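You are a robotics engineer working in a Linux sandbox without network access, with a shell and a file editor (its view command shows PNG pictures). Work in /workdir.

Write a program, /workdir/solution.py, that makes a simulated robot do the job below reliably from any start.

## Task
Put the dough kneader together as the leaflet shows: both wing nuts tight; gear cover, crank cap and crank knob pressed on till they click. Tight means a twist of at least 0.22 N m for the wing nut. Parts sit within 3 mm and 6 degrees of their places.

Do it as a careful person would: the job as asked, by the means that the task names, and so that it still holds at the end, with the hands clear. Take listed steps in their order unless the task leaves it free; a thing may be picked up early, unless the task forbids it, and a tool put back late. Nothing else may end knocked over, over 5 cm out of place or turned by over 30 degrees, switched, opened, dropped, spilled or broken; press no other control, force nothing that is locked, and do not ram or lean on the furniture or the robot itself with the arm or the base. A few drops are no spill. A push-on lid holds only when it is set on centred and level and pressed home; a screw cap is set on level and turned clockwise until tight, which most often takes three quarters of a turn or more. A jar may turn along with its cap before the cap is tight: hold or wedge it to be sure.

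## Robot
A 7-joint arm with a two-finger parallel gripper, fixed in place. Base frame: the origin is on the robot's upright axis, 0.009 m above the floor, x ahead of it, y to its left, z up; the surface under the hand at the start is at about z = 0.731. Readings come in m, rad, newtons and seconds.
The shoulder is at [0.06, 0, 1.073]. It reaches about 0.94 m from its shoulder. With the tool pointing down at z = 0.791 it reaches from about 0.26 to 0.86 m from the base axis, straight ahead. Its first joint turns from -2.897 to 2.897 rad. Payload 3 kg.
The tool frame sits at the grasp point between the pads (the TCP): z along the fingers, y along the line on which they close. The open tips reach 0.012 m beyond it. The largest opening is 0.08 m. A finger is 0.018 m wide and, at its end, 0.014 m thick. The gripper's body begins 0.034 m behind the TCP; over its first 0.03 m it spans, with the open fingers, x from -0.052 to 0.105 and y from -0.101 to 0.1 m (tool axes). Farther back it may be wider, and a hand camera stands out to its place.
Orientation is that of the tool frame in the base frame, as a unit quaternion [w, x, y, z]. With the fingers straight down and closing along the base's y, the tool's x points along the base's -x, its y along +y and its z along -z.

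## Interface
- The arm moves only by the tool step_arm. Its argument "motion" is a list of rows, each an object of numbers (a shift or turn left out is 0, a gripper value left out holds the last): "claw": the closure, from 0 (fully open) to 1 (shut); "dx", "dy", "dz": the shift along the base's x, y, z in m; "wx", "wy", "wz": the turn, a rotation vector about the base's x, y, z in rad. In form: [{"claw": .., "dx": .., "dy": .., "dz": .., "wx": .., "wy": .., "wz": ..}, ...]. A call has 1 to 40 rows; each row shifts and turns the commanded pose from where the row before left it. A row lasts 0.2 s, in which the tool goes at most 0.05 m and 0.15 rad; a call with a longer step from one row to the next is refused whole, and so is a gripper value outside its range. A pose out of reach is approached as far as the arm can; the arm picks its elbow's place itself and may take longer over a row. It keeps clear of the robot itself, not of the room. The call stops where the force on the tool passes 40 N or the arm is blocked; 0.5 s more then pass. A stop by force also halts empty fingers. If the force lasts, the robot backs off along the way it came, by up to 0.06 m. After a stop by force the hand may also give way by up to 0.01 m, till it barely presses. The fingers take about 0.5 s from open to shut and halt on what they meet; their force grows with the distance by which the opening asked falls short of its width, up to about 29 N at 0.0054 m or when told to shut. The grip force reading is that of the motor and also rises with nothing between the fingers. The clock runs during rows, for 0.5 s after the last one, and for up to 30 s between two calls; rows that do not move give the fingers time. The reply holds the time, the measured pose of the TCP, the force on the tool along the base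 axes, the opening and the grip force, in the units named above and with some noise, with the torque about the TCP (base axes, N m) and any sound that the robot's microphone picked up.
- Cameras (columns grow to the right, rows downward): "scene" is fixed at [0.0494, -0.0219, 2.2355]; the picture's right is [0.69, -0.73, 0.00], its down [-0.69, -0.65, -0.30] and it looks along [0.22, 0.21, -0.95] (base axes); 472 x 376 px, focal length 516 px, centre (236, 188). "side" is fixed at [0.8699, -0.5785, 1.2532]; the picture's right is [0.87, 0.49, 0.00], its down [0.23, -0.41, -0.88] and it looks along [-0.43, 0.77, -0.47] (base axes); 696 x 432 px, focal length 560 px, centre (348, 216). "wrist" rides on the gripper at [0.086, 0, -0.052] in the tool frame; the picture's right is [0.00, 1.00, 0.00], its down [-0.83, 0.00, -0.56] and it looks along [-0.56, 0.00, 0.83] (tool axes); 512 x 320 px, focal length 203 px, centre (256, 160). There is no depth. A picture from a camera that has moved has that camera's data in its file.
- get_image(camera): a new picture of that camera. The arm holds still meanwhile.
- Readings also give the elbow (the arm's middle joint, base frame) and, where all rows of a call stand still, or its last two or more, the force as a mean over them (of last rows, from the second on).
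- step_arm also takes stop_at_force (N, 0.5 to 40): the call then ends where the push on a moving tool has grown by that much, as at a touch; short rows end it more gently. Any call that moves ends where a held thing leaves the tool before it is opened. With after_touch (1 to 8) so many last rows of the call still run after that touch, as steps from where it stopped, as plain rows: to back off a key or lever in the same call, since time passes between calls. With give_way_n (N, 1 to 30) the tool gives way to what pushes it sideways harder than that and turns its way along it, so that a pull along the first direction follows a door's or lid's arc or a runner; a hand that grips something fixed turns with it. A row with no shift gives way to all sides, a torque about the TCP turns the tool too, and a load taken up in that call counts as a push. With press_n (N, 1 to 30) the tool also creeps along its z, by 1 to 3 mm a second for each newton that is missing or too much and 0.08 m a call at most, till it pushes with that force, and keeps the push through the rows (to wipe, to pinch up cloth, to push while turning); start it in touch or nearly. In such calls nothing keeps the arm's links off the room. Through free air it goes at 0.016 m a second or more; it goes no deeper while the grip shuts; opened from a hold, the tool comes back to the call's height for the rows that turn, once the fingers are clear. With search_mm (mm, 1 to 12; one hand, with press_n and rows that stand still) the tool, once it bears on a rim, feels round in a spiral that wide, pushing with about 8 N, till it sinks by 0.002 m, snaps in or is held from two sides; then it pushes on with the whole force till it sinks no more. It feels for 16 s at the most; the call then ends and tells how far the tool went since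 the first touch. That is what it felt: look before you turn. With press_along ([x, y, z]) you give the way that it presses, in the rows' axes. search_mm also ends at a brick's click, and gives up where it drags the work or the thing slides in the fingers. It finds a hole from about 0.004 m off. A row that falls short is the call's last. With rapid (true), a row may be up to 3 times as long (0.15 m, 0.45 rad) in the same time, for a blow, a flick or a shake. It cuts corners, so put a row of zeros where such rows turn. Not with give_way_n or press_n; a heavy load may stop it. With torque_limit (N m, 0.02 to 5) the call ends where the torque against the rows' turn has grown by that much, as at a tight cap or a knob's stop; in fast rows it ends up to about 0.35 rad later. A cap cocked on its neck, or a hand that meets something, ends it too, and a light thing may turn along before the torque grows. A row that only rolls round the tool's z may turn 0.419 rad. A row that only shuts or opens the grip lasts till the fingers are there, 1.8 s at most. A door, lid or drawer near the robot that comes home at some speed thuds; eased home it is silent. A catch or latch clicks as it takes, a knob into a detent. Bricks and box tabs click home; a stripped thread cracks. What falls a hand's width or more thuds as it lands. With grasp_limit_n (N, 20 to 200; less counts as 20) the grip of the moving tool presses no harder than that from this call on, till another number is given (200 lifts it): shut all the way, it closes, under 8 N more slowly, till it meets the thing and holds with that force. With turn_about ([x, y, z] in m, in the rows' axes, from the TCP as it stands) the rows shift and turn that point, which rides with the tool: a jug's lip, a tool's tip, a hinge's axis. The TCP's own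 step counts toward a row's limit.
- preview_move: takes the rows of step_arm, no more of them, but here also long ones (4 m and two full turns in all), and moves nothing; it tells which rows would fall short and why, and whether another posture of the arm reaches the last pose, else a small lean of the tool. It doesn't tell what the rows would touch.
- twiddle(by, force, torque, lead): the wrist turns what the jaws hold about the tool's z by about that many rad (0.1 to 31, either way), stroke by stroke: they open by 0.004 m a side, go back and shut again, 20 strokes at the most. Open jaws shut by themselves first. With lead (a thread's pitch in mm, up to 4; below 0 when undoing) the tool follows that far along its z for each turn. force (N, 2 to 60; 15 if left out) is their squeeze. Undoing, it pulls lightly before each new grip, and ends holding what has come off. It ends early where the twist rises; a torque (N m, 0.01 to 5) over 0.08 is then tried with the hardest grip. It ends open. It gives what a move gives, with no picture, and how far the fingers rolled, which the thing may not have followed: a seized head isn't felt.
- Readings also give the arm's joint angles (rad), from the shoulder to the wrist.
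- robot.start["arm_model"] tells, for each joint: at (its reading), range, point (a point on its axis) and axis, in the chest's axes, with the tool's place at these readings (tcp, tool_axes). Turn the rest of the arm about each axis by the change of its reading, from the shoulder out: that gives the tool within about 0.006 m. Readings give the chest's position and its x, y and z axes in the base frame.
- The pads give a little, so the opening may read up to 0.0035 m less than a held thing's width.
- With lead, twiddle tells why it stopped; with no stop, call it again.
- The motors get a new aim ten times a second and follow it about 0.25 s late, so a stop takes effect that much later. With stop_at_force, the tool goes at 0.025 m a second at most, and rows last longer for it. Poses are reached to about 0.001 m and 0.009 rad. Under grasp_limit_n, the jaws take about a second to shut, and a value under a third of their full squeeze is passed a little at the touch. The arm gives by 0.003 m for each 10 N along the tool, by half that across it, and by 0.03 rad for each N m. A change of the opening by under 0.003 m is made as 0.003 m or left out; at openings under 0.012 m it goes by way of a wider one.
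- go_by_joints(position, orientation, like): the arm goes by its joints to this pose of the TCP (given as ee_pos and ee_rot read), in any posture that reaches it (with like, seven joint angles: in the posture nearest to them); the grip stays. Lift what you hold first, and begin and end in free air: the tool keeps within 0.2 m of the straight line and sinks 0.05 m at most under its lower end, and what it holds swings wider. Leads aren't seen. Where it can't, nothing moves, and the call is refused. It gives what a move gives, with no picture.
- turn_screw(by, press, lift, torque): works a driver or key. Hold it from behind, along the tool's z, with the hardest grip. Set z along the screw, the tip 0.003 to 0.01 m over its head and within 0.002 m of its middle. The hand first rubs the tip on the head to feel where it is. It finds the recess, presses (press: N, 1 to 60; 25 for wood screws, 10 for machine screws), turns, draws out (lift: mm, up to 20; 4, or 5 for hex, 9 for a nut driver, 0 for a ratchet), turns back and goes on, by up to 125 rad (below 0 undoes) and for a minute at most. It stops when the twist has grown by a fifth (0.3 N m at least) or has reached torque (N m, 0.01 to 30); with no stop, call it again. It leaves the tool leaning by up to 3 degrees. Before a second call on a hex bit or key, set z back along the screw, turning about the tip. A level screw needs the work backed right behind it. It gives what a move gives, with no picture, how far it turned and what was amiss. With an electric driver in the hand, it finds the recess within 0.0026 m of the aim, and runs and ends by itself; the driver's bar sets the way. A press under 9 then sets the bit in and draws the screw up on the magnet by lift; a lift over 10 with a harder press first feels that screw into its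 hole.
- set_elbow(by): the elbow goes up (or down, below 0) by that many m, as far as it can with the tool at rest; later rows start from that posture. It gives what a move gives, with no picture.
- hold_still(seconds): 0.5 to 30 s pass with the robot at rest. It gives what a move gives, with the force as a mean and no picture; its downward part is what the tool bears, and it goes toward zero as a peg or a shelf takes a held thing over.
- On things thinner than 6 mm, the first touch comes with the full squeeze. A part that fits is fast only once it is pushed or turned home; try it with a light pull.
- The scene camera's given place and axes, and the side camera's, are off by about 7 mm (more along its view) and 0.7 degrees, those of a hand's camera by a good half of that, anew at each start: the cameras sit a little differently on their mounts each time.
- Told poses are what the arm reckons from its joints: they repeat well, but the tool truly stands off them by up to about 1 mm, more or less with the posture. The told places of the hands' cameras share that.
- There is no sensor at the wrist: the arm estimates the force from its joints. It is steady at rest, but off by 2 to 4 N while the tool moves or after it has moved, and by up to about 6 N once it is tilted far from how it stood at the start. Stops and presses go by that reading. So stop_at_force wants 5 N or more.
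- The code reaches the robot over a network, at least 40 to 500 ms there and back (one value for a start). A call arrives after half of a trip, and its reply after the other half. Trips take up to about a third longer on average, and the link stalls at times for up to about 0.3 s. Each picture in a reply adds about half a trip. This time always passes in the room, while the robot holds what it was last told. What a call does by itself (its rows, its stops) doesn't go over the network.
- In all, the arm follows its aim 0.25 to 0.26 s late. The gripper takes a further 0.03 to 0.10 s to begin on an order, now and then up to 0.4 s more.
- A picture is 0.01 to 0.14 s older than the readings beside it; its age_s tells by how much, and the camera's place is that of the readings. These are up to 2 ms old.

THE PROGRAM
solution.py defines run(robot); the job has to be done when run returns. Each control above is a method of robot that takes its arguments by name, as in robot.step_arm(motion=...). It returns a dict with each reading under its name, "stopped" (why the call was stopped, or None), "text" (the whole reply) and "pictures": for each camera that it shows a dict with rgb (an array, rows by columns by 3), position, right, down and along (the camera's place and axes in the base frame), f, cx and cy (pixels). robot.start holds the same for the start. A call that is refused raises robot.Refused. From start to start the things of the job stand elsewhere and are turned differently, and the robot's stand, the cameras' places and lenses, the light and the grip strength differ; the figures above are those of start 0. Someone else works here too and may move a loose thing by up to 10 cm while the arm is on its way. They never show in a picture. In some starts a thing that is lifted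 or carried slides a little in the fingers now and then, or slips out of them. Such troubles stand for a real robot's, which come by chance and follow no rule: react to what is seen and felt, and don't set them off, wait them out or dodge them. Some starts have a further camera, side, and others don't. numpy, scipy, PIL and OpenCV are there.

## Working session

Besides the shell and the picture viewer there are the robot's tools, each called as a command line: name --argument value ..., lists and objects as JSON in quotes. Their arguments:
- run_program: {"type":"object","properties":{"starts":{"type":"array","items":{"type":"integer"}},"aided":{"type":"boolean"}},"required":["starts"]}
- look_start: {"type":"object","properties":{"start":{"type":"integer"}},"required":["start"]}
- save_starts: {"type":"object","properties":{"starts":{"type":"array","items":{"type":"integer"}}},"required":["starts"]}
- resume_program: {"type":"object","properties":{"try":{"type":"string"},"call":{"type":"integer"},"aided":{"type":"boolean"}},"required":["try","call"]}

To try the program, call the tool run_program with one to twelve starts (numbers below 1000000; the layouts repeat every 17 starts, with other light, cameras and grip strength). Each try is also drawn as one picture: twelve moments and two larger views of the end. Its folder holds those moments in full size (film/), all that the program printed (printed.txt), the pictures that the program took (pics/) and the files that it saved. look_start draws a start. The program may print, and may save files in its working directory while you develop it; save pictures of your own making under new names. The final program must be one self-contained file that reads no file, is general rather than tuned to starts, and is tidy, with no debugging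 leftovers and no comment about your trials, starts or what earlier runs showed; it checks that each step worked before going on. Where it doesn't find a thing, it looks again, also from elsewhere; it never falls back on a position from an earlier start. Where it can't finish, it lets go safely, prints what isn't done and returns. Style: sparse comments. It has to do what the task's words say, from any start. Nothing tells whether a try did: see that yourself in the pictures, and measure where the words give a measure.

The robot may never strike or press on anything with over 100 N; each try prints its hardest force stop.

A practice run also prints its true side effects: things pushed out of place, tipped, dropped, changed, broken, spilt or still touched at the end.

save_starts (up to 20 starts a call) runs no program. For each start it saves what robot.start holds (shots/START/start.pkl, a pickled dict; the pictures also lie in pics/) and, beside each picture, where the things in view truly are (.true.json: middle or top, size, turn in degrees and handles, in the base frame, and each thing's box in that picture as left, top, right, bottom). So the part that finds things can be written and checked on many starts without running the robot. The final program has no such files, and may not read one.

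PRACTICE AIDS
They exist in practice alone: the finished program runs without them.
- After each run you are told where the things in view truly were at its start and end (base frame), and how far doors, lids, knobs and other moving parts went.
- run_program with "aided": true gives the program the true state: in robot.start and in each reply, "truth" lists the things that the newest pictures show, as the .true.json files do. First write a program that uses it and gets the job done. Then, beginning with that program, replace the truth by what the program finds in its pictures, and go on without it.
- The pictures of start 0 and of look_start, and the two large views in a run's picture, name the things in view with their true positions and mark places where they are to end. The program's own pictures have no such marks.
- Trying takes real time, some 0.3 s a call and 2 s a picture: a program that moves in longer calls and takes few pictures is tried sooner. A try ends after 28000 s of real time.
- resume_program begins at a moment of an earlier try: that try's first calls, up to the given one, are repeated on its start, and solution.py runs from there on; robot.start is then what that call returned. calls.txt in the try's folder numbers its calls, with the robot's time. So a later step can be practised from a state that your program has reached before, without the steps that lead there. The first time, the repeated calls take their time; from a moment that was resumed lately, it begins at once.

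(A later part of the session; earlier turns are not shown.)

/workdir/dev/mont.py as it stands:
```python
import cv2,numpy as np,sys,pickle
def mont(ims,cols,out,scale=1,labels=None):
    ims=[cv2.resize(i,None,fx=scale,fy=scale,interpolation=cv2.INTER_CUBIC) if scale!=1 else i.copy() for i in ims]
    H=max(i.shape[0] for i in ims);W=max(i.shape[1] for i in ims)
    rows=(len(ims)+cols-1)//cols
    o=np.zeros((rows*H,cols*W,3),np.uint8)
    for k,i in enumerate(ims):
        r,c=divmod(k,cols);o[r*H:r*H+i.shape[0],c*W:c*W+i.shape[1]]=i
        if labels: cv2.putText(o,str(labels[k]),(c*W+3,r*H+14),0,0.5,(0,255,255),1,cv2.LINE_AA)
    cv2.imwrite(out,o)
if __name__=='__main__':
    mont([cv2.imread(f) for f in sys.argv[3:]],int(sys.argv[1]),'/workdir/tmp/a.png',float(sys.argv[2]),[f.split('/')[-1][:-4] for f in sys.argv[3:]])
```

```bash
cd /workdir && cat src/d_vision.py src/e_find.py
```

```text
# ---------------------------------------------------------------- pictures and fitting

SLOPE_UNIT = np.float32(1 / 32)


def box_corners(low, high):
    return np.array([(x, y, z) for x in (low[0], high[0]) for y in (low[1], high[1]) for z in (low[2], high[2])])


def finger_boxes(opening):
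    """Boxes (hand frame) round the pads and fingers."""
    half = opening / 2 / MM
    one = [((-9.5, half - 0.5, -12), (9.5, half + 14.5, 9)), ((-10.5, half + 2, 9), (10.5, half + 21, 20)),
           ((-11, half, 20), (11, half + 27, 45))]
    other = [((a[0], -b[1], a[2]), (b[0], -a[1], b[2])) for a, b in one]
    return np.array(one + other) * MM


def sample(image, uv):
    flat = uv.reshape(-1, 1, 2) if uv.ndim == 2 else uv
    values = cv2.remap(image, flat.astype(np.float32), None, cv2.INTER_LINEAR)
    return values[:, 0] if uv.ndim == 2 else values


class View:
    """A picture with its camera; correction is shared by all pictures of one camera."""

    def __init__(self, picture, correction, opening=None):
        axes = np.c_[picture["right"], picture["down"], picture["along"]]
        self.told = pose(picture["position"], Rotation.from_matrix(axes).as_rotvec())
        self.hand = self.told @ inv(MOUNT)
        self.correction, self.f = correction, picture["f"]
        self.centre = vec(picture["cx"], picture["cy"]) - 0.5
        self.rgb = np.ascontiguousarray(picture["rgb"], np.uint8)
        self.free = np.zeros(self.rgb.shape[:2], np.uint8)
        self.free[3:-3, 3:-3] = 255
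        self.covers, self.tints, self._shadows = [], {}, {}
        r, g, b = cv2.split(self.rgb.astype(np.float32))
        image = cv2.GaussianBlur(cv2.merge([(r + g + b) / 3, (r - g) * 0.7, ((r + g) / 2 - b) * 0.6]), (0, 0), 0.6)
        self.slopes = [cv2.Scharr(image, cv2.CV_32F, 1 - k, k).astype(np.int16) for k in (0, 1)]
        if opening is not None:
            self.free[-14:] = 0
            for low, high in finger_boxes(opening):
                uv = self.project(apply(self.hand, box_corners(low - 0.7 * MM, high + 0.7 * MM)))
                cv2.fillConvexPoly(self.free, cv2.convexHull(np.round(uv).astype(np.int32)), 0)

    @property
    def camera(self):
        return self.told @ self.correction

    def unexplained(self):
        """The free pixels that show no known thing."""
        mask = self.free.copy()
        for shape, T in self.covers:
            if T.tobytes() not in self._shadows:
                self._shadows[T.tobytes()] = np.flatnonzero(cv2.dilate(silhouette(self, [(shape, T)]), np.ones((3, 3))))
            mask.flat[self._shadows[T.tobytes()]] = 0
        return mask

    def project(self, points):
        local = apply(inv(self.camera), points)
        return local[..., :2] / np.maximum(local[..., 2:], 0.005) * self.f + self.centre

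    def on_level(self, uv, z):
        camera = self.camera
        rays = np.c_[(uv - self.centre) / self.f, np.ones(len(uv))] @ camera[:3, :3].T
        return camera[:3, 3] + rays * ((z - camera[2, 3]) / np.minimum(rays[:, 2:], -1e-3))


class Outline:
    """The edges of a shape that one view shows."""
    WEAK = 2.5

    def __init__(self, shape, T, view, most=2000):
        self.view = view
        eye = view.camera[:3, 3]
        points, tangents = shape.edges(apply(inv(T), eye), most)
        world = apply(T, points)
        keep = sample(view.free, view.project(world)) == 255 if len(points) else np.zeros(0, bool)
        for other, place in view.covers:
            if keep.any():
                keep[keep] = ~other.hides(apply(inv(place), world[keep]), apply(inv(place), eye))
        self.points, self.tangents = points[keep], tangents[keep]

    def draw(self, T):
        uv = self.view.project(apply(T, self.points))
        way = self.view.project(apply(T, self.points + self.tangents * 1e-4)) - uv
        length = norm(way)
        return uv, unit(way)[:, ::-1] * (1, -1), length / max(length.max(), 1e-9)

    def strength(self, uv, normals):
        """Gradient across the edge, and from 0 to 1 how much it looks like one."""
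        gx, gy = (sample(slope, uv) * SLOPE_UNIT for slope in self.view.slopes)
        nx, ny = normals[..., :1].astype(np.float32), normals[..., 1:].astype(np.float32)
        across, along = ((gx * nx + gy * ny) ** 2).sum(-1), ((gy * nx - gx * ny) ** 2).sum(-1)
        return np.sqrt(across), across / (across + 4 * along + self.WEAK ** 2)

    def support(self, T, aside):
        uv, normals, weight = self.draw(T)
        return (self.strength(uv + aside, normals)[1] * weight).sum(), weight.sum()

    def search(self, T, reach):
        self.uv, self.normals, self.weight = self.draw(T)
        steps = np.arange(-np.ceil(reach) - 1, np.ceil(reach) + 1.5)
        slope, quality = self.strength(self.uv[:, None] + steps[:, None] * self.normals[:, None], self.normals[:, None])
        before, here, after = slope[:, :-2], slope[:, 1:-1], slope[:, 2:]
        peak = (here > before) & (here >= after)
        self.offsets = steps[1:-1] + peak * 0.5 * (after - before) / np.maximum(2 * here - before - after, 1e-6)
        self.quality = quality[:, 1:-1] * peak

    def pull(self, T, sigma):
        """Jacobians for the shape's and the camera's twist, residuals and weights."""
        relative = inv(self.view.camera) @ T
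        local = apply(relative, self.points)
        flat = local[:, :2] / local[:, 2:]
        moved = ((flat * self.view.f + self.view.centre - self.uv) * self.normals).sum(1)
        gaps = self.offsets - moved[:, None]
        votes = self.quality * np.exp(-0.5 * (gaps / sigma) ** 2)
        total = votes.sum(1) + 1e-9
        grade = np.c_[self.normals, -(self.normals * flat).sum(1)] * self.view.f / local[:, 2:]
        own = grade @ relative[:3, :3]
        return (np.c_[own, np.cross(self.points, own)], -np.c_[grade, np.cross(local, grade)],
                (votes * gaps).sum(1) / total, self.weight * total / (total + 0.25))


def outlines(shape, T, views):
    return [line for line in (Outline(shape, T, view) for view in views) if len(line.points) > 5]


def match(lines, T, aside=0):
    """From 0 to 1: how much of the expected edges the pictures show."""
    found, expected = np.sum([(0, 1e-6)] + [line.support(T, aside) for line in lines], 0)
    return found / expected


def fit(shape, T, views, slack, sigmas=(2.5, 1.5, 1.0, 0.7), about=None):
    """Moves T till the edges agree. slack is the doubt (mm, degrees) along the axes of the frame about."""
    pivot = np.eye(4) if about is None else inv(T) @ about
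    carry = np.kron(np.eye(2), pivot[:3, :3])
    carry[:3, 3:] = np.cross(pivot[:3, 3], pivot[:3, :3].T).T
    prior = 1 / (vec(*slack) * np.repeat((MM, np.pi / 180), 3) + 1e-7) ** 2
    first, lines = T @ pivot, []
    for stage, sigma in enumerate(sigmas):
        if stage % 2 == 0:
            lines = outlines(shape, T, views)
        for line in lines:
            line.search(T, 2.5 * sigma)
        for _ in range(4):
            drift = inv(first) @ T @ pivot
            H, g = np.diag(prior), -prior * np.r_[drift[:3, 3], turn_of(drift)]
            for line in lines:
                J, _, gap, weight = line.pull(T, sigma)
                J, weight = J @ carry, weight * 0.2 / sigma ** 2
                H, g = H + (J.T * weight) @ J / 1.5, g + J.T @ (weight * gap)
            step = np.linalg.solve(H, g)
            T = T @ pivot @ pose(step[:3], step[3:]) @ inv(pivot)
    return T, match(lines, T)


def calibrate(correction, shape, T, views):
    """Fits the camera's seat, in place, together with the pose of a level thing."""
    for sigma in (8, 5, 3, 2, 1, 0.7, 0.7):
        prior = sigma ** 2 * np.r_[1, 1, 1, 1e9, 1e9, 1, np.full(3, 2e5), np.full(3, 1e5)]
        lines = outlines(shape, T, views)
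        for line in lines:
            line.search(T, 2.5 * sigma)
        for _ in range(5):
            H, g = np.diag(prior), -prior * np.r_[np.zeros(6), correction[:3, 3], turn_of(correction)]
            for line in lines:
                own, seat, gap, weight = line.pull(T, sigma)
                J = np.c_[own, seat]
                H, g = H + (J.T * weight) @ J, g + J.T @ (weight * gap)
            steps = 1.5 * np.linalg.solve(H, g).reshape(2, 2, 3)
            T, correction[:] = T @ pose(*steps[0]), correction @ pose(*steps[1])
    return standing(T[:3, 3], yaw_of(T))


# ---------------------------------------------------------------- searching pictures

def ramp(values, low, high):
    return np.clip((values - low) / (high - low), 0, 1)


def level_grid(frame, xs, ys, cell):
    x, y = np.meshgrid(np.arange(*xs, cell), np.arange(*ys, cell))
    return apply(frame, np.dstack([x, y, 0 * x])).astype(np.float32)


def hue_of(view):
    """How warm, how yellow and how light each pixel is."""
    r, g, b = cv2.split(np.log(cv2.GaussianBlur(view.rgb, (0, 0), 0.6) + np.float32(8)))
    return cv2.merge([r - g, g - b, np.maximum(np.maximum(r, g), b) - np.median(g[::4, ::4])])


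def tint_map(view, tint):
    """From 0 to 1 for each pixel: how well its colour agrees with the tint."""
    if tint not in view.tints:
        warm, yellow, light = cv2.split(hue_of(view))
        if tint == "red":
            agrees = ramp(warm - yellow, 0.15, 0.35) * ramp(warm, 0.2, 0.45)
        elif tint == "brass":
            agrees = ramp(yellow - warm, 0.15, 0.35) * ramp(yellow, 0.3, 0.5)
        elif tint == "blue":
            agrees = ramp(-yellow, 0.05, 0.25) * ramp(-warm, 0.15, 0.35)
        elif tint == "black":
            agrees = ramp(-light, -0.3, 0.5) * ramp(-np.hypot(warm - 0.06, yellow - 0.06) - 0.2 * light, -0.24, -0.1)
        elif tint == "edgy":
            agrees = ramp(cv2.GaussianBlur(np.sqrt(sum(((slope * SLOPE_UNIT) ** 2).sum(-1) for slope in view.slopes)).clip(0, 20), (0, 0), 2.2), 2, 8)
        else:
            agrees = ramp(-np.hypot(warm - 0.06, 0.7 * (yellow - 0.08)), -0.22, -0.1)
            agrees = agrees * ramp(light, -0.3, 0.2) if tint == "white" else 0.3 + 0.7 * agrees
        view.tints[tint] = (agrees * 255).astype(np.uint8)
    return view.tints[tint] / np.float32(255)


def silhouette(view, placed):
    mask = np.zeros_like(view.free)
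    for shape, T in placed:
        faces = apply(T, shape.faces)
        ahead = (apply(inv(view.camera), faces)[..., 2] > 0.02).all(1)
        for face in np.round(view.project(faces[ahead]) * 8).astype(np.int32):
            cv2.fillConvexPoly(mask, face, 255, cv2.LINE_8, 3)
    return mask


def worth(view, points):
    """How well the view shows these places: near and steep is best."""
    way = view.camera[:3, 3] - points
    return (sample(view.free, view.project(points)) == 255) * np.maximum(way[..., 2], 0) / norm(way) ** 3


def best_views(views, kind, place, count):
    around = place + at_height(polygon(kind.span, 6), 0)
    merits = [worth(view, np.r_[around, [place]]).sum() for view in views]
    return [views[k] for k in np.argsort(merits)[::-1][:count] if merits[k] > 0]


def ridges(image, half):
    """What belongs to straight lines that are longer than twice half."""
    strokes = [cv2.line(np.zeros((2 * half + 1,) * 2, np.uint8), half - end, half + end, 1)
               for end in np.round(polygon(half, 32)[:16]).astype(int)]
    return np.max([cv2.morphologyEx(image, cv2.MORPH_OPEN, stroke) for stroke in strokes], 0)


def likely_places(kind, views, grid, rest=np.eye(4)):
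    """The places of a level grid above which the kind's tint shows in all views, best first, and how well."""
    cell, heights = norm(grid[0, 1] - grid[0, 0]), apply(rest, kind.spots)[:, 2] + kind.floors.mean()
    total, weights = np.zeros((2, len(heights)) + grid.shape[:2])
    for view in views:
        agrees, unexplained = tint_map(view, kind.tint), view.unexplained()
        if kind.tint in ("white", "steel", "black") and kind.blob < 25 * MM:
            agrees = agrees * tint_map(view, "edgy")
        for k, height in enumerate(heights):
            uv = view.project(grid + UP * height)
            known = sample(unexplained, uv) < 128
            weight = worth(view, grid + UP * height) * np.where(known, 0.2, 1)
            share = cv2.GaussianBlur(sample(agrees, uv) * ~known, (0, 0), 0.5 * kind.blob / cell)
            total[k] += weight * np.sqrt(share)
            weights[k] += weight
    shares = (total / (weights + 3)) ** 2
    blobs = [share - cv2.GaussianBlur(share, (0, 0), 1.5 * kind.span / cell) for share in shares]
    merit = np.prod(np.maximum(blobs, 0), 0) ** (1 / len(heights))
    merit -= ridges(merit.astype(np.float32), int(max(1.6 * kind.size, 0.022) / cell))
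    peaks = (merit == maximum_filter(merit, int(2 * kind.blob / cell) + 3)) & (merit > 0.01)
    peaks &= norm(grid[..., :2] - SHOULDER[:2]) < 0.97
    order = np.argsort(-merit[peaks])
    return grid[peaks][order], merit[peaks][order]


def edge_maps(view, low, high, slop):
    """For eight directions: whether an edge lies within slop pixels, in a window of the picture."""
    gx, gy = (slope[low[1]:high[1], low[0]:high[0]] * SLOPE_UNIT for slope in view.slopes)
    xx, xy, yy = ((a * b).sum(-1) for a, b in ((gx, gx), (gx, gy), (gy, gy)))
    maps = []
    for angle in np.arange(8) * np.pi / 8:
        c, s = np.float32(heading(angle)[:2])
        across = xx * c * c + 2 * xy * c * s + yy * s * s
        quality = across / (4 * (xx + yy) - 3 * across + 16)
        maps.append(cv2.GaussianBlur(cv2.dilate(quality, np.ones((2 * int(slop) + 1,) * 2)), (0, 0), 0.4 + slop / 2))
    maps = np.array(maps)
    return maps - 0.5 * maps.mean(0)


def scan(kind, poses, shifts, views, slop):
    """Tries every pose at every shift and gives each pose at its best shift, best first."""
    totals, counts = np.zeros((len(poses), len(shifts))), np.full(len(poses), 8.0)
    middle = apply(poses[0], kind.middle)
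    room = box_corners(middle + shifts.min(0) - kind.size, middle + shifts.max(0) + kind.size)
    for view in views:
        corners = np.clip(view.project(room), 0, view.free.shape[::-1]).astype(int)
        low, high = corners.min(0), corners.max(0)
        if (high - low).min() < 6:
            continue
        maps = edge_maps(view, low, high, slop * view.f / norm(view.camera[:3, 3] - middle))
        for k, T in enumerate(poses):
            line = Outline(kind.shape, T, view, most=140)
            if len(line.points) > 5:
                _, normals, weight = line.draw(T)
                ways = np.round(np.arctan2(normals[:, 1], normals[:, 0]) * 8 / np.pi).astype(int) % 8
                uv = view.project(apply(T, line.points) + shifts[:, None])
                uv = np.clip(uv - low + 0.5, 0, high - low - 1).astype(int)
                totals[k] += maps[ways, uv[..., 1], uv[..., 0]] @ weight
                counts[k] += weight.sum()
    return [pose(shifts[totals[k].argmax()]) @ poses[k] for k in np.argsort(-totals.max(1) / counts)]


def tint_share(kind, T, views):
    masks = [(silhouette(view, [(kind.shape, T)]) & view.free) > 0 for view in views]
    return sum(tint_map(view, kind.tint)[mask].sum() for view, mask in zip(views, masks)) / (np.sum(masks) + 1)


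def merit_of(kind, T, views):
    """Near 1 where the pictures show this kind at T."""
    lines = outlines(kind.shape, T, views)
    chance = np.median([match(lines, T, aside) for aside in polygon(24, 6)])
    edges = (match(lines, T) - 0.6 * chance) / kind.typical
    askew = min(abs(norm(tilt_of(T)) - norm(tilt_of(rest))) for rest in kind.rests)
    return edges * ramp(tint_share(kind, T, views), -0.2, 0.35) * ramp(askew, 1.3, 0.35) * (1 if T[2, 2] > 0.9 else 0.92)


def evidence(kind, T, views):
    """Grows with every edge that the pose explains and shrinks with every one that it makes up."""
    return sum(np.dot(line.support(T, 0), (1, -0.3)) for line in outlines(kind.shape, T, views))


def refine(kind, T, views, blur):
    about = pose(apply(T, kind.middle))
    rough, tries = np.geomspace(blur, 1.5, 2 + int(blur / 2)), []
    for tilt, bonus in ((0, 0.02), (15, 0)):
        moved, _ = fit(kind.shape, T, views, (15, 15, 9, tilt, tilt, 15), rough, about)
        moved, edges = fit(kind.shape, moved, views, (4, 4, 3, tilt / 3, tilt / 3, 9), (1.5, 1, 0.7, 0.7), about)
        tries.append((moved, edges + bonus))
    T, _ = max(tries, key=second)
    return T, merit_of(kind, T, views)


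def identify(kind, place, views, rest):
    """The best pose of the kind, resting in that way near a place on the table, and its merit."""
    rest = pose(-apply(rest, kind.middle) * (1, 1, 0)) @ rest
    views = best_views(views, kind, place + apply(rest, kind.middle), 4)
    span = norm(apply(rest, kind.shape.cloud)[:, :2]).max()
    step = max(span / 14, 1.3 * MM)
    period = kind.period if abs(rest[2, 2]) > 0.999 else TURN
    turns = max(1, int(np.ceil(period * span / step / 2.5)))
    poses = [standing(place, k * period / turns) @ rest for k in range(turns)]
    across = np.arange(-10, 11) * step
    shifts = np.array([(x, y, z) for x in across for y in across for z in kind.floors])
    best = scan(kind, poses, shifts, views, step / 2)[:2]
    return max((refine(kind, T, views, 2 + step / 2 / MM) for T in best), key=second)


def levelled(kind, T, views):
    """The pose in close views; a tilt that is too small to be seen counts as none."""
    T, _ = fit(kind.shape, T, views, (2, 2, 2, 3, 3, 3 if kind.period else 0), (1.5, 1, 0.7, 0.7))
    if norm(tilt_of(T)) * kind.size > 0.7 * MM:
        return T
    level = standing(apply(T, kind.middle), yaw_of(T)) @ pose(-kind.middle)
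    return fit(kind.shape, level, views, (1, 1, 1, 0, 0, 3 if kind.period else 0), (1, 0.7))[0]


def keyed(kind, T, views):
    """Turns a toothed wheel by whole teeth till its hexagon agrees."""
    shape = HEXES[kind.name]
    tries = [fit(shape, T @ spin(angle), views, (0.2, 0.2, 0.2, 0, 0, 15)) for angle in np.arange(4) * TURN / 24]
    seen = yaw_of(inv(T) @ max(tries, key=second)[0])
    log('   keyed', np.degrees(wrap(seen - np.arange(0, 3.1, kind.period), TURN / 6)), np.array([m for _, m in tries]))
    return T @ spin(min(np.arange(0, 3.1, kind.period), key=lambda angle: abs(wrap(seen - angle, TURN / 6))))


def depth_in(mask):
    return cv2.distanceTransform(mask.astype(np.uint8), cv2.DIST_L2, 3) * Ground.CELL


def opened(mask, r):
    """The mask without what is narrower than a disc of radius r."""
    return mask & (depth_in(depth_in(mask) < r) < 1.4 * r)


class Ground:
    """A map round the base: bare table, wooden boards and foreign things such as the leaflet."""
    CELL, BOARD = 3 * MM, 8 * MM

    def __init__(self, frame):
        self.grid = level_grid(frame, (-0.62, 0.66), (-0.26, 0.46), self.CELL)
        self.frame = standing(self.grid[0, 0], yaw_of(frame))
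        self.behind = apply(inv(frame), self.grid)[..., 1] > 0
        self.mess = self.boards = self.foreign = np.zeros_like(self.behind)
        self.fence = np.zeros((0, 3))

    def chart(self, views):
        uvs = [view.project(self.grid) for view in views]
        weights = np.array([worth(view, self.grid) for view in views])
        seen = weights.any(0)
        weights *= [sample(view.unexplained(), uv) == 255 for view, uv in zip(views, uvs)]
        weights /= weights.sum(0) + 1e-6
        hues = np.array([sample(hue_of(view), uv)[..., :2] for view, uv in zip(views, uvs)])
        means = (hues * weights[..., None]).sum(0)[weights.any(0)]
        warm, yellow = np.moveaxis(hues - np.median(means[means[:, 0] < np.quantile(means[:, 0], 0.4)], 0), -1, 0)
        bare = (weights * ((abs(warm - yellow) < 0.19) & (abs(warm) < 0.19))).sum(0)
        wood = (weights * ((abs(warm - 0.48) < 0.22) & (abs(yellow - 0.26) < 0.16))).sum(0)
        self.foreign = opened((bare + wood < 0.3) & (weights.any(0) | ~seen), 0.03) & self.behind
        off_table, off_wood = ~opened(bare > 0.4, 0.006), ~opened(wood > 0.4, 0.006)
        self.boards = (depth_in(off_wood) < depth_in(off_table)) & ~opened(off_wood, 0.05)
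        outline = cv2.convexHull(cv2.findNonZero(np.uint8(opened(bare > 0.4, 0.012))))
        inland = depth_in(np.pad(cv2.fillConvexPoly(np.zeros(bare.shape, np.uint8), outline, 1), 1))[1:-1, 1:-1]
        edges = sum(weight * sample(tint_map(view, "edgy"), uv) for view, uv, weight in zip(views, uvs, weights))
        self.mess = edges + ramp(bare + wood, 0.6, 0) + 0.15 * self.boards + 9 * np.exp(-inland / 0.008)
        heights = np.minimum(3 * depth_in(self.foreign), 0.25)
        rim = self.foreign & (heights < 0.25)
        self.fence = (self.grid + heights[..., None] * UP)[::2, ::4][rim[::2, ::4]]

    def at(self, layer, points):
        cells = np.round(apply(inv(self.frame), points)[..., 1::-1] / self.CELL).astype(int)
        return layer[tuple(np.moveaxis(np.clip(cells, 0, np.array(layer.shape) - 1), -1, 0))]

    def floor(self, points):
        return self.frame[2, 3] + self.BOARD * self.at(self.boards, points)
```

```bash
cd /workdir && cat build.sh dev/harness.py tmp/res.py tmp/full.py dev/lg.sh dev/sum.sh dev/pm.py dev/calls.py; ls; ls runs 2>/dev/null | tail -30
```

```text
#!/bin/bash
cd /workdir; if [ -n "$1" ]; then cat src/*.py dev/harness.py "$@" > solution.py; else cat src/*.py > solution.py; fi; python3 -m py_compile solution.py && wc -l solution.py


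# ======== development harness
import pickle as _pk, time as _tm, re as _re, os as _os, resource as _rs
np.set_printoptions(precision=2,suppress=True,linewidth=200)
_LOG=open('log.txt','w')
def log(*a): print(*a,file=_LOG,flush=True)
def show(T): return f"{T[:3,3]*1000} yaw {np.degrees(yaw_of(T)):.1f} tilt {np.degrees(tilt_of(T)[:2]).round(1)}"
def extra(a): return ' | '.join(l for l in a.text.split('\n') if l.split(':')[0] not in ('t','ee_pos','ee_rot','ft_force','mean force','ft_torque','grip_width','grasp_force','joint angles','elbow','chest position','chest axes','stops so far') and not l.startswith('joints allow'))
class Spy:
    def __init__(s,robot,n=0): s._r=robot;s.start=robot.start;s.Refused=robot.Refused;s.n=n;s.p=0;s.f=open('texts.txt','w')
    def __getattr__(s,name):
        fn=getattr(s._r,name)
        def call(**kw):
            o=fn(**kw);s.n+=1;s.p+=name=='get_image'
            print('#',s.n,name,{k:(len(v) if k=='motion' else v) for k,v in kw.items()},'\n',o.get('text'),file=s.f,flush=True)
            for l in o.get('text','').split('\n'):
                if 'sound' in l or 'heard' in l: log('   SOUND',s.n,l)
            return o
        return call
def save_state(b,tag):
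    n=b.arm.robot.n
    d={k:v for k,v in vars(b).items() if k in ('table','stations')}
    _pk.dump(dict(**(dict(ground=vars(b.ground)) if tag=='survey' else {}),n=n,d=d,seat=b.arm.seat,aim=b.arm.aim,things=[{k:v for k,v in vars(t).items() if k!='kind'} for t in b.things]),open(f'state_{tag}.pkl','wb'))
    log('== state',tag,'call',n,'pic',b.arm.robot.p,'t',b.arm.reply['t'],'cpu %.0f'%_tm.process_time(),'MB',_rs.getrusage(0).ru_maxrss//1024,_tm.strftime('%H:%M:%S'))
def load_state(robot,run,tag,first=None):
    d=_pk.load(open(f'/workdir/runs/{run}/state_{tag}.pkl','rb'));b=Job(Spy(robot,d['n']));b.arm.seat[:]=d['seat'];b.arm.aim=d['aim']
    b.ground=Ground(np.eye(4));vars(b.ground).update(_pk.load(open(f'/workdir/runs/{first or run}/state_survey.pkl','rb'))['ground']);vars(b).update(d['d'])
    for t,v in zip(b.things,d['things']): vars(t).update(v)
    return b
def steps(b,first=0,last=99):
    for k in range(first,min(last+1,len(STEPS))):
        log('STEP',k,STEPS[k].name);b.mount(*STEPS[k:k+2]);save_state(b,k)
def run(robot):
    b=load_state(robot,'021_start4',12,'019_start4');log(list(robot.start));steps(b,13)
_run=run
def run(robot):
    try: _run(Spy(robot))
    except Exception:
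        import traceback;log('FAILED',traceback.format_exc())
#!/bin/bash
# lg.sh RUN 'pattern' N [exclude]
grep -A${3:-40} -m1 "$2" /workdir/runs/$1/log.txt | grep -v "${4:-review base\|review bridge\|in place\|keyed}" | sed 's/  */ /g; s/\[ /[/g; s/ tilt \[-\?0\. -\?0\.\]//; s/stopped in row/stop/; s/: the force on the tool//' | cut -c1-${W:-125}
#!/bin/bash
# summary of runs
for d in "$@"; do echo "## $(basename $d): $(grep '== state' $d/log.txt | tail -1 | cut -c4-)"; awk '/^STEP/{s=$2" "$3} /^TROUBLE|^ALL DONE|thud|crack/{print "   ["s"] "substr($0,1,110)}' $d/log.txt | uniq -c | head -${N:-8}; grep -A99 FAILED $d/log.txt | grep -v '^$' | tail -1 | cut -c1-150; done
# montage by call number:  pm.py cols scale run:call ...
import sys,glob,re,cv2;sys.path.insert(0,'/workdir/dev')
from mont import mont
def picfile(run,call):
    n=[int(m) for m in re.findall(r'# (\d+) get_image',open(f'/workdir/runs/{run}/texts.txt').read())]
    fs=sorted(glob.glob(f'/workdir/runs/{run}/pics/*_wrist.png'),key=lambda f:int(f.split('/')[-1].split('_')[0]))
    fs=fs[len(fs)-len(n):];k=min(range(len(n)),key=lambda i:(n[i]<call)*1e4+abs(n[i]-call));return fs[k]
if __name__=='__main__':
    a=[x.split(':') for x in sys.argv[3:]]
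    for k,x in enumerate(a):
        if len(x)==1: a[k]=[a[k-1][0],x[0]]
    mont([cv2.imread(picfile(r,int(c))) for r,c in a],int(sys.argv[1]),'/workdir/tmp/a.png',float(sys.argv[2]),[':'.join(x) for x in a])
import sys,re
c=open('/workdir/runs/'+sys.argv[1]+'/texts.txt').read()[2:].split('\n# ')
for y in c:
    if int(sys.argv[2])<=int(y.split()[0])<=int(sys.argv[3]):
        print(re.sub(r"[{}']|step_arm |motion': |ee_pos: |ft_force: |grip_width: ",'',' '.join(l.strip() for l in y.split('\n') if re.match(r'\d|ee_pos|grip_w|heard|stopped|ft_force|the |out of',l)))[:170])
__pycache__
bak
build.sh
dev
pics
runs
shots
solution.py
src
start0
tmp
018_start4
019_start4
020_start4
021_start4
022_start4
023_start0
023_start1
023_start11
023_start12
023_start13
023_start15
023_start2
023_start3
023_start5
023_start6
023_start7
023_start8
024_start4
025_start0
025_start10
025_start11
025_start12
025_start13
025_start14
025_start15
025_start16
025_start3
025_start4
025_start5
025_start9
```

```bash
cd /workdir && cp -r src bak/src_025 && dev/sum.sh runs/025_start* ; dev/lg.sh 025_start12 'STEP 16' 70
```

```text
## 025_start0: state 8 call 681 pic 228 t 1347.1 cpu 204 MB 262 05:03:11
      1    [] TROUBLE the fingers missed the part 
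      1    [] TROUBLE the part slipped out of the fingers stopped in row 16: the held thing left the tool; the commanded pos
      1    [1 shaft]    SOUND 205 heard: thud
      1    [1 shaft] TROUBLE the part slipped out of the fingers heard: thud | stopped in row 6: the held thing left the tool; the 
      1    [2 blade] TROUBLE the part slipped out of the fingers stopped in row 6: the held thing left the tool; the commanded pose
      6    [9 nut] TROUBLE the fingers missed the part 
 the nut could not be fitted
## 025_start10: state 15 call 833 pic 273 t 1552.9 cpu 104 MB 267 05:07:42
      6    [16 crank] TROUBLE the crank does not sit right 
 the crank could not be fitted
## 025_start11: state 15 call 845 pic 275 t 1673.2 cpu 179 MB 262 05:10:53
      1    [0 bowl] TROUBLE the bowl has moved 
      6    [16 crank] TROUBLE the crank does not sit right 
 the crank could not be fitted
## 025_start12: state 17 call 929 pic 299 t 1959.0 cpu 104 MB 264 05:18:12
      1    [4 sleeve] TROUBLE the part slipped out of the fingers stopped in row 9: the held thing left the tool; the commanded pose
      1    [18 knob] ALL DONE
## 025_start13: state 12 call 931 pic 299 t 2199.1 cpu 240 MB 264 05:21:29
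      2    [] TROUBLE the fingers missed the part 
      1    [9 nut] TROUBLE the nut can't be taken as it lies 
      6    [13 cover] TROUBLE the cover can't be reached 
 the cover could not be fitted
## 025_start14: state 9 call 616 pic 192 t 1404.9 cpu 93 MB 264 05:05:40
      6    [10 bush] TROUBLE the bush does not go in 
  spot [ 520.48 -114.26   -0.02] yaw -90.0 tilt [0. 0.] 1.5852757967889661
## 025_start15: state 6 call 403 pic 145 t 931.5 cpu 129 MB 263 04:52:43
      1    [5 bridge] TROUBLE the part slipped out of the fingers 
      1    [7 washer]    SOUND 422 heard: thud
      1    [7 washer] TROUBLE the part slipped out of the fingers heard: thud | stopped in row 9: the held thing left the tool; the 
      2    [7 washer] TROUBLE the fingers missed the part 
      1    [7 washer] TROUBLE something is in the way of the fingers 
      1    [7 washer] TROUBLE the fingers missed the part 
      1    [7 washer] TROUBLE something is in the way of the fingers 
 the washer could not be fitted
## 025_start16: state 15 call 928 pic 286 t 1754.9 cpu 95 MB 261 05:20:09
      3    [10 bush] TROUBLE the bush does not go in 
      1    [16 crank] TROUBLE the crank does not sit right out of reach, approached as far as the arm can: row 1
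      5    [16 crank] TROUBLE the crank does not sit right 
 the crank could not be fitted
## 025_start3: state 15 call 864 pic 275 t 1679.1 cpu 104 MB 263 05:10:36
      6    [16 crank] TROUBLE the crank does not sit right 
 the crank could not be fitted
## 025_start4: state 15 call 804 pic 262 t 1675.3 cpu 108 MB 263 05:10:54
      6    [16 crank] TROUBLE the crank does not sit right 
 the crank could not be fitted
## 025_start5: state 15 call 874 pic 279 t 1716.2 cpu 105 MB 262 05:10:55
      1    [15 rod] TROUBLE the part slipped out of the fingers stopped in row 7: the held thing left the tool; the commanded pose
      6    [16 crank] TROUBLE the crank does not sit right 
 the crank could not be fitted
## 025_start9: state 15 call 1037 pic 334 t 1889.0 cpu 142 MB 265 05:13:14
      1    [2 blade] TROUBLE the part slipped out of the fingers stopped in row 7: the held thing left the tool; the commanded pose
      1    [10 bush] TROUBLE the part slipped out of the fingers stopped in row 5: the held thing left the tool; the commanded pose
      1    [10 bush] TROUBLE the part slipped out of the fingers stopped in row 9: the held thing left the tool; the commanded pose
      2    [13 cover] TROUBLE the part slipped out of the fingers 
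      6    [16 crank] TROUBLE the crank does not sit right 
 the crank could not be fitted
STEP 16 crank None
 review pinion [33.14 -0.13 133.89] yaw 2.5 1.28
 closeup crank [0.15 10.26 3.33] yaw -0.2 0.16
 rescan crank [89.96 -99.79 1.34] yaw -26.7 0.92 [0.16 0.92 0.42 0.46 0.57 0.56]
 closeup crank [0.08 0.02 0.14] yaw -0.1 0.93
 grasp crank 7.4 [34.66 0.11 -20.51] yaw 180.0 tilt [0. 8.] cost 8.0 roll 1.34 lean 9 w 14 True
 closed 0.013 [-2.1 -2.8 -1.6] [0.2 0.37 -0.13] yaw -0.0 tilt [-0.2 0. ]
 track [0.09 -0.25 -0.28] yaw 0.4 tilt [0.3 -0.9] [0.59 0.58 0.59 0.27 0.59 0.53] 0.013
 track [0.24 -0.08 -1.78] yaw 0.2 tilt [0.1 1.8] [0.63 0.71 0.62 0.41 0.71 0.61] 0.0127
 track [0.16 -0.08 -1.76] yaw 0.1 tilt [0.1 1.7] [0.6 0.67 0.68 0.36 0.68 0.67] 0.0127
 settled [0.14 0.12 23.09] yaw 0.1 tilt [-0.1 0.1] [0. 0. 0.]
 lower 0 [-0.01 0.18 0.38] yaw 0.2 tilt [0.1 0.4] [-2.8 -5.3 4.5] 
 track [0.28 -0.1 -1.89] yaw 0.1 tilt [0.2 1.5] [0.59 0.63 0.65 0.39 0.64 0.64] 0.0127
 press 8 [0.38 0.25 -0.66] yaw -2.7 tilt [0.3 0.3] [-1.6 -4.5 8.2] 
 review crank [33.58 -0.06 170.27] yaw -0.1 tilt [0. 1.9] 0.94
 review pinion [33.03 0.24 134.36] yaw 2.5 0.72
 PLACED crank [-0.55 -1.85 -0.83] 1.9494997610737466 0.9423203405976445
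== state 16 call 896 pic 288 t 1889.2 cpu 97 MB 264 05:16:40
STEP 17 cap None
 closeup cap [-0.06 -0.13 0.09] yaw 0.9 1.07
 grasp cap 2.2 [0. 0. -14.] yaw -73.7 cost 0.0 roll 1.22 lean 0 w 18 True
 closed 0.017 [-0.5 -5.5 -0.5] [-0.12 0.06 -0.16] yaw -0.1 tilt [-0.5 0.2]
 track [0.16 -0.03 -0.32] yaw -0.0 tilt [-0. -0.4] [0.75 0.75 0.75 0.39 0.75 0.75] 0.017
 track [0.15 -0. -0.27] yaw 0.0 tilt [0. 0.5] [0.67 0.67 0.67 0.35 0.67 0.68] 0.017
 track [0.13 0.01 -0.27] yaw 0.0 tilt [0. 0.6] [0.58 0.58 0.59 0.4 0.59 0.58] 0.017
 settled [0.04 0.1 10.9 ] yaw 0.3 tilt [0.2 -0. ] [0. 0. 0.]
 lower 0 [0.88 -0.14 2.9 ] yaw 0.2 tilt [0.1 -0. ] [-1.2 -4.7 -0.7] stop 8 
 track [0.11 0.03 -0.28] yaw 0.0 tilt [0. 0.7] [0.61 0.61 0.61 0.4 0.62 0.61] 0.017
 SOUND 921 heard: snap
 press 12 [0.67 -0.08 1.8 ] yaw 0.3 tilt [-0. -0.1] [-3.1 -6.5 12.5] heard: snap
 review cap [34.07 0.89 184.11] yaw 90.5 tilt [0. 3.7] 0.86
 review crank [33.84 0.46 170.04] yaw 2.6 tilt [-0.8 3.6] 0.93
 PLACED cap [1.56 -0.47 1.6 ] 3.6718974254098096 0.8624722478195969
== state 17 call 929 pic 299 t 1959.0 cpu 104 MB 264 05:18:12
STEP 18 knob None
 review crank [33.79 0.31 170.3 ] yaw 2.5 tilt [-1. 3.6] 0.95
 closeup knob [0.08 -0.38 -0.91] yaw -7.3 1.04
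 grasp knob 0.0 [-3.2 0. -26.78] yaw -137.9 tilt [0. 8.] cost 1.8 roll 1.74 lean 8 w 26 True
 closed 0.0248 [-3. -3.5 -1.3] [0.34 -0.02 -0.11] yaw -0.4 tilt [-0.1 -0.1]
 track [-0.16 0.02 -0.51] yaw -0.0 tilt [0.1 0.8] [0.81 0.81 0.81 0.44 0.81 0.37] 0.0248
 track [-0.22 0.01 -0.48] yaw 0.0 tilt [0. 0.1] [0.94 0.94 0.94 0.31 0.94 0.94] 0.0248
 track [-0.2 -0.03 -0.5 ] yaw 0.0 tilt [0.1 0.2] [0.93 0.93 0.93 0.33 0.93 0.93] 0.0248
 settled [0.15 -0.06 23.32] yaw 0.0 tilt [-0.2 0. ] [0. 0. 0.]
 lower 0 [0.13 -0.26 -0.98] yaw 0.2 tilt [-0.2 0. ] [-0.9 -4.1 3.5] 
 track [-0.2 -0.01 -0.51] yaw 0.0 tilt [0.1 0.3] [0.93 0.93 0.93 0.33 0.93 0.93] 0.0248
 SOUND 956 heard: pop
 press 12 [-0.36 0.4 -3.39] yaw -0.0 tilt [-0.3 0.5] [-0.3 -2.9 8.3] heard: pop
 press 18 [-0.12 1.35 -6.39] yaw -0.0 tilt [-0.4 0.6] [-0.6 -5.9 18.7] 
 SOUND 958 heard: snap
 press 24 [-0.36 1.72 -7.59] yaw -0.0 tilt [-0. 0.8] [-1. -4.9 21.4] heard: snap
 review knob [97.91 4.95 173.91] yaw -49.4 tilt [-0.3 5.9] 1.05
 PLACED knob [1.79 0.56 -4.21] 5.896512286993737 1.0499492929309686
ALL DONE
```

```bash
cd /workdir && grep -B12 -A3 'passed 40\|40 N' runs/025_start5/texts.txt | cut -c1-200 | head -60; ls runs/025_start5 | head -20
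```

```text
 t: 1367.5
ee_pos: [0.3788, 0.4144, 0.9043]
ee_rot: [-0.002, 0.858, -0.514, 0.001]
ft_force: [-1.9, -0.8, -4.0]
ft_torque: [0.04, -0.18, -0.06]
grip_width: 0.0307
grasp_force: 0.2
joint angles: [0.721, 0.185, 0.192, 2.318, -0.063, 0.639, -1.101]
elbow: [0.1532, 0.1031, 1.3689]
joints allow a turn about the tool's z of: [3.316, -2.618]
chest position: [-0.0002, 0.0, 1.0729]
chest axes: [[1.0, 0.0, 0.0001], [0.0, 1.0, 0.0001], [-0.0001, -0.0001, 1.0]]
stops so far: 1, the hardest at 40 N
stopped in row 2: the force on the tool passed its limit at 40 N (the readings are from after the stop); the commanded pose is now the measured one
# 693 step_arm {'motion': 14, 'rapid': True} 
 t: 1371.0
ee_pos: [0.3802, 0.4137, 0.9419]
ee_rot: [-0.003, 0.945, 0.327, 0.0]
ft_force: [-0.6, -0.5, -2.3]
mean force: [-0.45, -0.61, -2.31]
ft_torque: [-0.12, -0.29, 0.07]
grip_width: 0.0801
grasp_force: 0.0
joint angles: [0.579, 0.113, 0.332, 2.299, -0.049, 0.731, -2.862]
elbow: [0.1399, 0.0849, 1.3779]
joints allow a turn about the tool's z of: [4.887, -0.698]
chest position: [-0.0001, 0.0001, 1.0729]
chest axes: [[1.0, 0.0, 0.0], [0.0, 1.0, 0.0], [0.0, 0.0, 1.0]]
stops so far: 1, the hardest at 40 N
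# 694 get_image {'camera': 'wrist'} 
 taken
# 695 step_arm {'motion': 14, 'rapid': True} 
--
ee_pos: [0.3797, 0.4138, 0.942]
ee_rot: [0.0, 0.756, -0.655, -0.001]
ft_force: [2.4, 0.2, -4.1]
mean force: [2.34, 0.08, -4.03]
ft_torque: [-0.06, 0.25, 0.04]
grip_width: 0.0801
grasp_force: 0.1
joint angles: [0.681, 0.112, 0.232, 2.297, -0.033, 0.737, -0.777]
elbow: [0.1369, 0.087, 1.3779]
joints allow a turn about the tool's z of: [2.793, -2.793]
chest position: [-0.0001, 0.0001, 1.0729]
chest axes: [[1.0, 0.0, 0.0], [0.0, 1.0, 0.0], [0.0, 0.0, 1.0]]
stops so far: 1, the hardest at 40 N
# 696 get_image {'camera': 'wrist'} 
 taken
# 697 step_arm {'motion': 15, 'rapid': True} 
--
ee_pos: [0.3793, 0.4137, 0.942]
ee_rot: [0.0, 0.191, 0.982, 0.002]
ft_force: [0.7, -0.7, -3.6]
mean force: [0.74, -0.72, -3.61]
ft_torque: [-0.18, 0.14, -0.02]
grip_width: 0.0801
grasp_force: 0.0
joint angles: [0.778, 0.108, 0.136, 2.3, -0.019, 0.733, 1.312]
elbow: [0.134, 0.0891, 1.3779]
joints allow a turn about the tool's z of: [0.698, -4.887]
calls.txt
film
film.png
log.txt
pics
printed.txt
solution.py
state_-1.pkl
state_0.pkl
state_1.pkl
state_10.pkl
state_11.pkl
state_12.pkl
state_13.pkl
state_14.pkl
state_15.pkl
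state_2.pkl
state_3.pkl
state_4.pkl
state_5.pkl
```

```bash
cd /workdir && python3 dev/calls.py 025_start5 684 693; grep -B14 -A8 'travel stopped' runs/025_start5/log.txt | cut -c1-220
```

```text
684 4, stop_at_force: 12 [0.3805, 0.4154, 0.9263] [0.6, -1.1, -1.6] 0.0208
685 4, stop_at_force: 12 [0.3799, 0.4145, 0.9278] [-0.2, -0.2, -0.9] 0.0208
686 4, stop_at_force: 12 [0.3803, 0.4152, 0.9269] [-0.6, -0.1, -0.4] 0.0208
687 14, stop_at_force: 7 [0.3793, 0.4146, 0.9048] [-1.9, 0.3, 3.4] 0.0208
688 get_image camera: wrist
689 2, torque_limit: 0.5 [0.3796, 0.4148, 0.9048] [-1.8, -0.4, 2.4] 0.0208
690 6, press_n: 8, press_along: [0, 0, -1] [0.3795, 0.4147, 0.9048] [-1.7, 0.0, 8.1] 0.0208
691 3 [0.3792, 0.4147, 0.904] [-3.1, -0.6, 1.8] 0.0307
692 5 [0.3788, 0.4144, 0.9043] [-1.9, -0.8, -4.0] 0.0307 stopped in row 2: the force on the tool passed its limit at 40 N (the readings are from after the stop); the comm
693 14, rapid: True [0.3802, 0.4137, 0.9419] [-0.6, -0.5, -2.3] 0.0801
```

```bash
cd /workdir && cat runs/025_start12/printed.txt | head -20; sed -n 690,694p runs/025_start5/calls.txt | cut -c1-900
```

```text
The kneader is put together.
690 1365.3 s step_arm
691 1366.6 s step_arm
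692 1367.5 s step_arm
693 1371.0 s step_arm
694 1371.2 s get_image
```

```bash
cd /workdir && dev/lg.sh 025_start5 'STEP 11' 24; python3 dev/pm.py 2 1.5 025_start5:688 694
```

```text
STEP 11 gear None
 closeup gear [0.22 -0.16 -0.99] yaw -0.0 1.31
 grasp gear -1.5 [0. 0. -21.5] yaw -150.0 cost 0.0 roll 0.19 lean 0 w 22 True
 closed 0.0208 [-0.3 -2.1 -1.9] [0.18 0.18 -0.27] yaw -0.0 tilt [-0.3 0. ]
 track [0.05 -0.05 0.25] yaw -0.0 tilt [-0. -0.1] [0.7 0.7 0.7 0.29 0.7 0.67] 0.0208
 track [0.18 -0.16 0.19] yaw -0.2 tilt [0.1 -0. ] [0.72 0.71 0.72 0.28 0.72 0.72] 0.0208
 track [0.15 -0.15 0.2 ] yaw -0.2 tilt [-0. -0.1] [0.74 0.74 0.74 0.3 0.74 0.74] 0.0208
 settled [-0.13 1.36 21.99] yaw -0.2 tilt [-0.2 -0. ] [0.26 1.04 0. ]
 lower 0 [-0.75 0.52 -0.11] yaw 0.4 tilt [0.3 0.1] [-1.9 0.3 3.4] 
 track [0.05 -0.1 0.46] yaw 0.2 tilt [0.3 1.3] [0.68 0.67 0.67 0.3 0.67 0.68] 0.0208
 press 8 [-0.11 0.27 0.17] yaw -2.7 tilt [-0.6 -1.1] [-1.7 0. 8.1] 
 review gear [-0.28 1.21 141.15] yaw 0.4 1.17
 PLACED gear [0.01 0.99 0.15] 5.728882958173608e-08 1.1703642493562987
== state 11 call 698 pic 218 t 1378.8 cpu 86 MB 262 05:05:07
STEP 12 pinion None
 closeup pinion [0.11 0.18 -0.2 ] yaw 0.4 1.08
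 grasp pinion -0.9 [-0. -0. -33.] yaw 30.0 cost 0.0 roll 1.57 lean 0 w 15 True
 closed 0.0143 [-1. -1.3 -2.2] [-0.18 -0. -0.23] yaw 0.1 tilt [0.1 -0.3]
```

View /workdir/tmp/a.png

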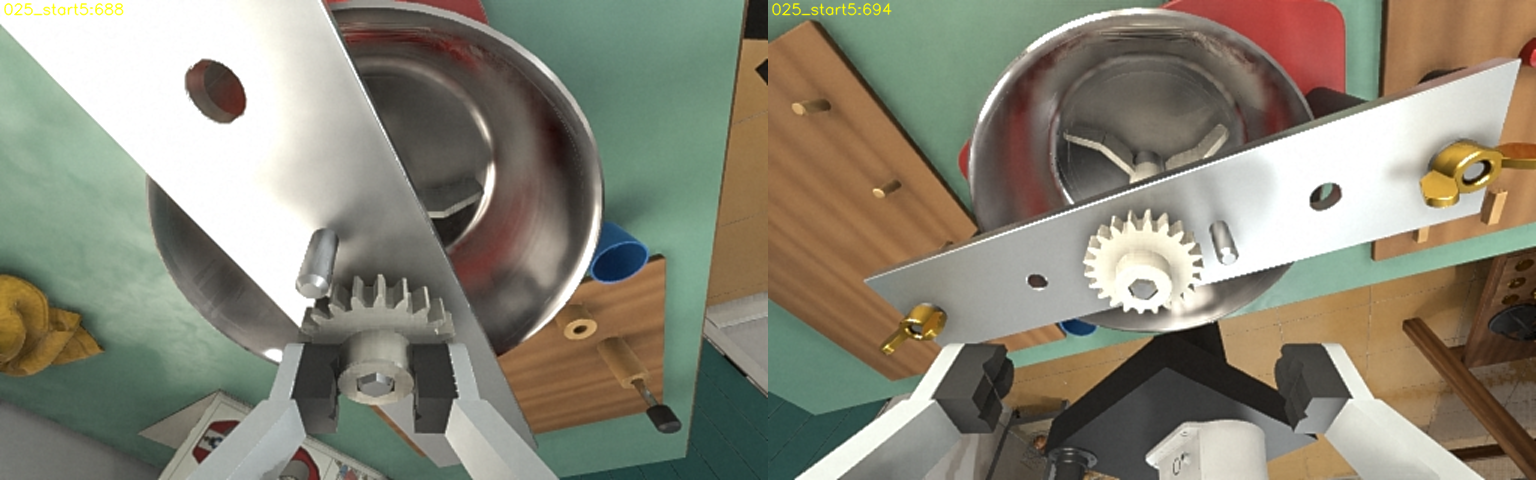

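```bash
cd /workdir && W=170 dev/lg.sh 025_start13 'state survey' 48; grep -n 'claw\|^# ' runs/025_start13/texts.txt | sed -n 1,1p
```

```text
== state survey call 47 pic 21 t 104.5 cpu 62 MB 264 04:38:48
None
 grasp cover 300.0 None False
 closeup cover [-0.09 -0.68 1.06] yaw -0.0 1.01
 grasp cover 300.0 None False
 grasp blade -2.7 [0. -0. -49.] yaw 15.0 cost 0.0 roll 0.36 lean 10 w 22 True
 grasp crank -0.6 [0. 0. -14.5] yaw -180.0 cost 0.0 roll 0.54 lean 0 w 22 True
 grasp gear -2.0 [0. 0. -21.5] yaw 15.0 cost 0.0 roll -0.83 lean 0 w 22 True
 grasp knob -1.7 [0. 0. -27.] yaw -150.6 cost 0.0 roll 1.91 lean 0 w 26 True
 grasp bush -1.4 [0. 0. -21.] yaw -101.1 cost 0.0 roll 1.25 lean 8 w 26 True
 grasp cap -2.0 [0. 0. -14.] yaw -100.8 cost 0.0 roll 1.18 lean 0 w 18 True
 grasp nut 20.4 [0. -0.35 -21.74] yaw 90.0 cost 12.6 roll -1.21 lean 11 w 36 False
 closeup nut [-0.18 0.11 1.64] yaw 0.1 1.05
 grasp nut 6.5 [0. 0. -20.] yaw -90.0 cost 1.0 roll 1.94 lean 0 w 36 False
 grasp nut 18.1 [0. -0.14 -20.71] yaw 90.0 cost 10.5 roll -1.20 lean 11 w 36 False
 closed 0.0348 [0.2 -0.5 1.3] [-0.22 -0.35 0.3 ] yaw 0.1 tilt [0. -0.2]
 track [0.16 -0.01 -0.39] yaw -0.3 tilt [-0.1 -1.6] [0.64 0.64 0.64 0.26 0.64 0.61] 0.0348
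 spot [-536. -104. -0.] yaw 3.6 2.240347399733423
 grasp nut -2.3 [0. 0. -14.] yaw -180.0 cost 0.0 roll 0.85 lean 0 w 16 True
 grasp nut 300.0 None False
 closeup nut [-0.5 1.03 0.08] yaw 0.0 tilt [-0.1 0.4] 0.94
 rescan nut [157.87 -96.62 8.15] yaw -101.9 tilt [11.2 -90.2] 0.97 [0.94 0.48 0.97 0.54 0.97 0.97 0.58 0.97 0.46]
 grasp nut 44.8 [14. -0.65 -10.44] yaw -90.0 tilt [0. -90.5] cost 20.5 roll -1.14 lean 8 w 36 False
 grasp nut 300.0 None False
 closed 0.0235 [-2.4 1.2 5.4] [0.19 2.07 3.23] yaw 0.2 tilt [0.1 -0.2]
TROUBLE the fingers missed the part 
 grasp nut 300.0 None False
 closeup nut [1.22 0.58 0.33] yaw -0.0 tilt [-1.3 3.6] 1.00
 rescan nut [157.7 -97.99 8.2 ] yaw -98.6 tilt [17.2 -88.9] 1.00 [1. 0.45 0.54 0.52 1. 1. 1. 1. 0.45]
 grasp nut 51.1 [-14. 0.65 -10.53] yaw 90.0 tilt [0. 90.2] cost 20.5 roll 2.07 lean 8 w 36 False
 grasp nut 300.0 None False
 closed 0.0232 [-1.9 1.2 6.2] [-0.17 -1.19 3.39] yaw 0.1 tilt [0.2 0.2]
TROUBLE the fingers missed the part 
 grasp nut 300.0 None False
 closeup nut [0.88 4.2 -1.3 ] yaw -12.9 tilt [20.9 -16.1] 0.44
 rescan nut [155.35 -95.18 8.9 ] yaw 140.4 tilt [87. -33.] 0.97 [0.44 0.52 0.97 0.97 0.97 0.97 0.97 0.96 0.47]
 grasp nut 300.0 None False
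 grasp pinion 19.1 [-30.4 0. -51.42] yaw -30.0 tilt [0. 35.] cost 13.7 roll -0.11 lean 35 w 7 True
 closeup pinion [-0.14 -0.16 0.21] yaw -1.4 1.05
 grasp pinion 21.4 [-34.07 0. -48.6 ] yaw 60.0 tilt [0. 40.] cost 14.2 roll -0.44 lean 40 w 7 False
 grasp pinion 20.7 [-30.4 -0. -51.42] yaw 30.0 tilt [0. 35.] cost 13.7 roll 0.09 lean 35 w 7 True
 closed 0.0055 [-0.8 -0.9 1.5] [1.11 0.27 0.8 ] yaw -0.1 tilt [-0.1 0. ]
 track [0.14 -0.14 -0.38] yaw -0.6 tilt [-0. -3.7] [0.66 0.66 0.66 0.49 0.66 0.66] 0.0055
 spot [532. -92. -0.] yaw 123.6 1.9660104387357265
1:# 1 step_arm {'motion': 9, 'rapid': True} 
```

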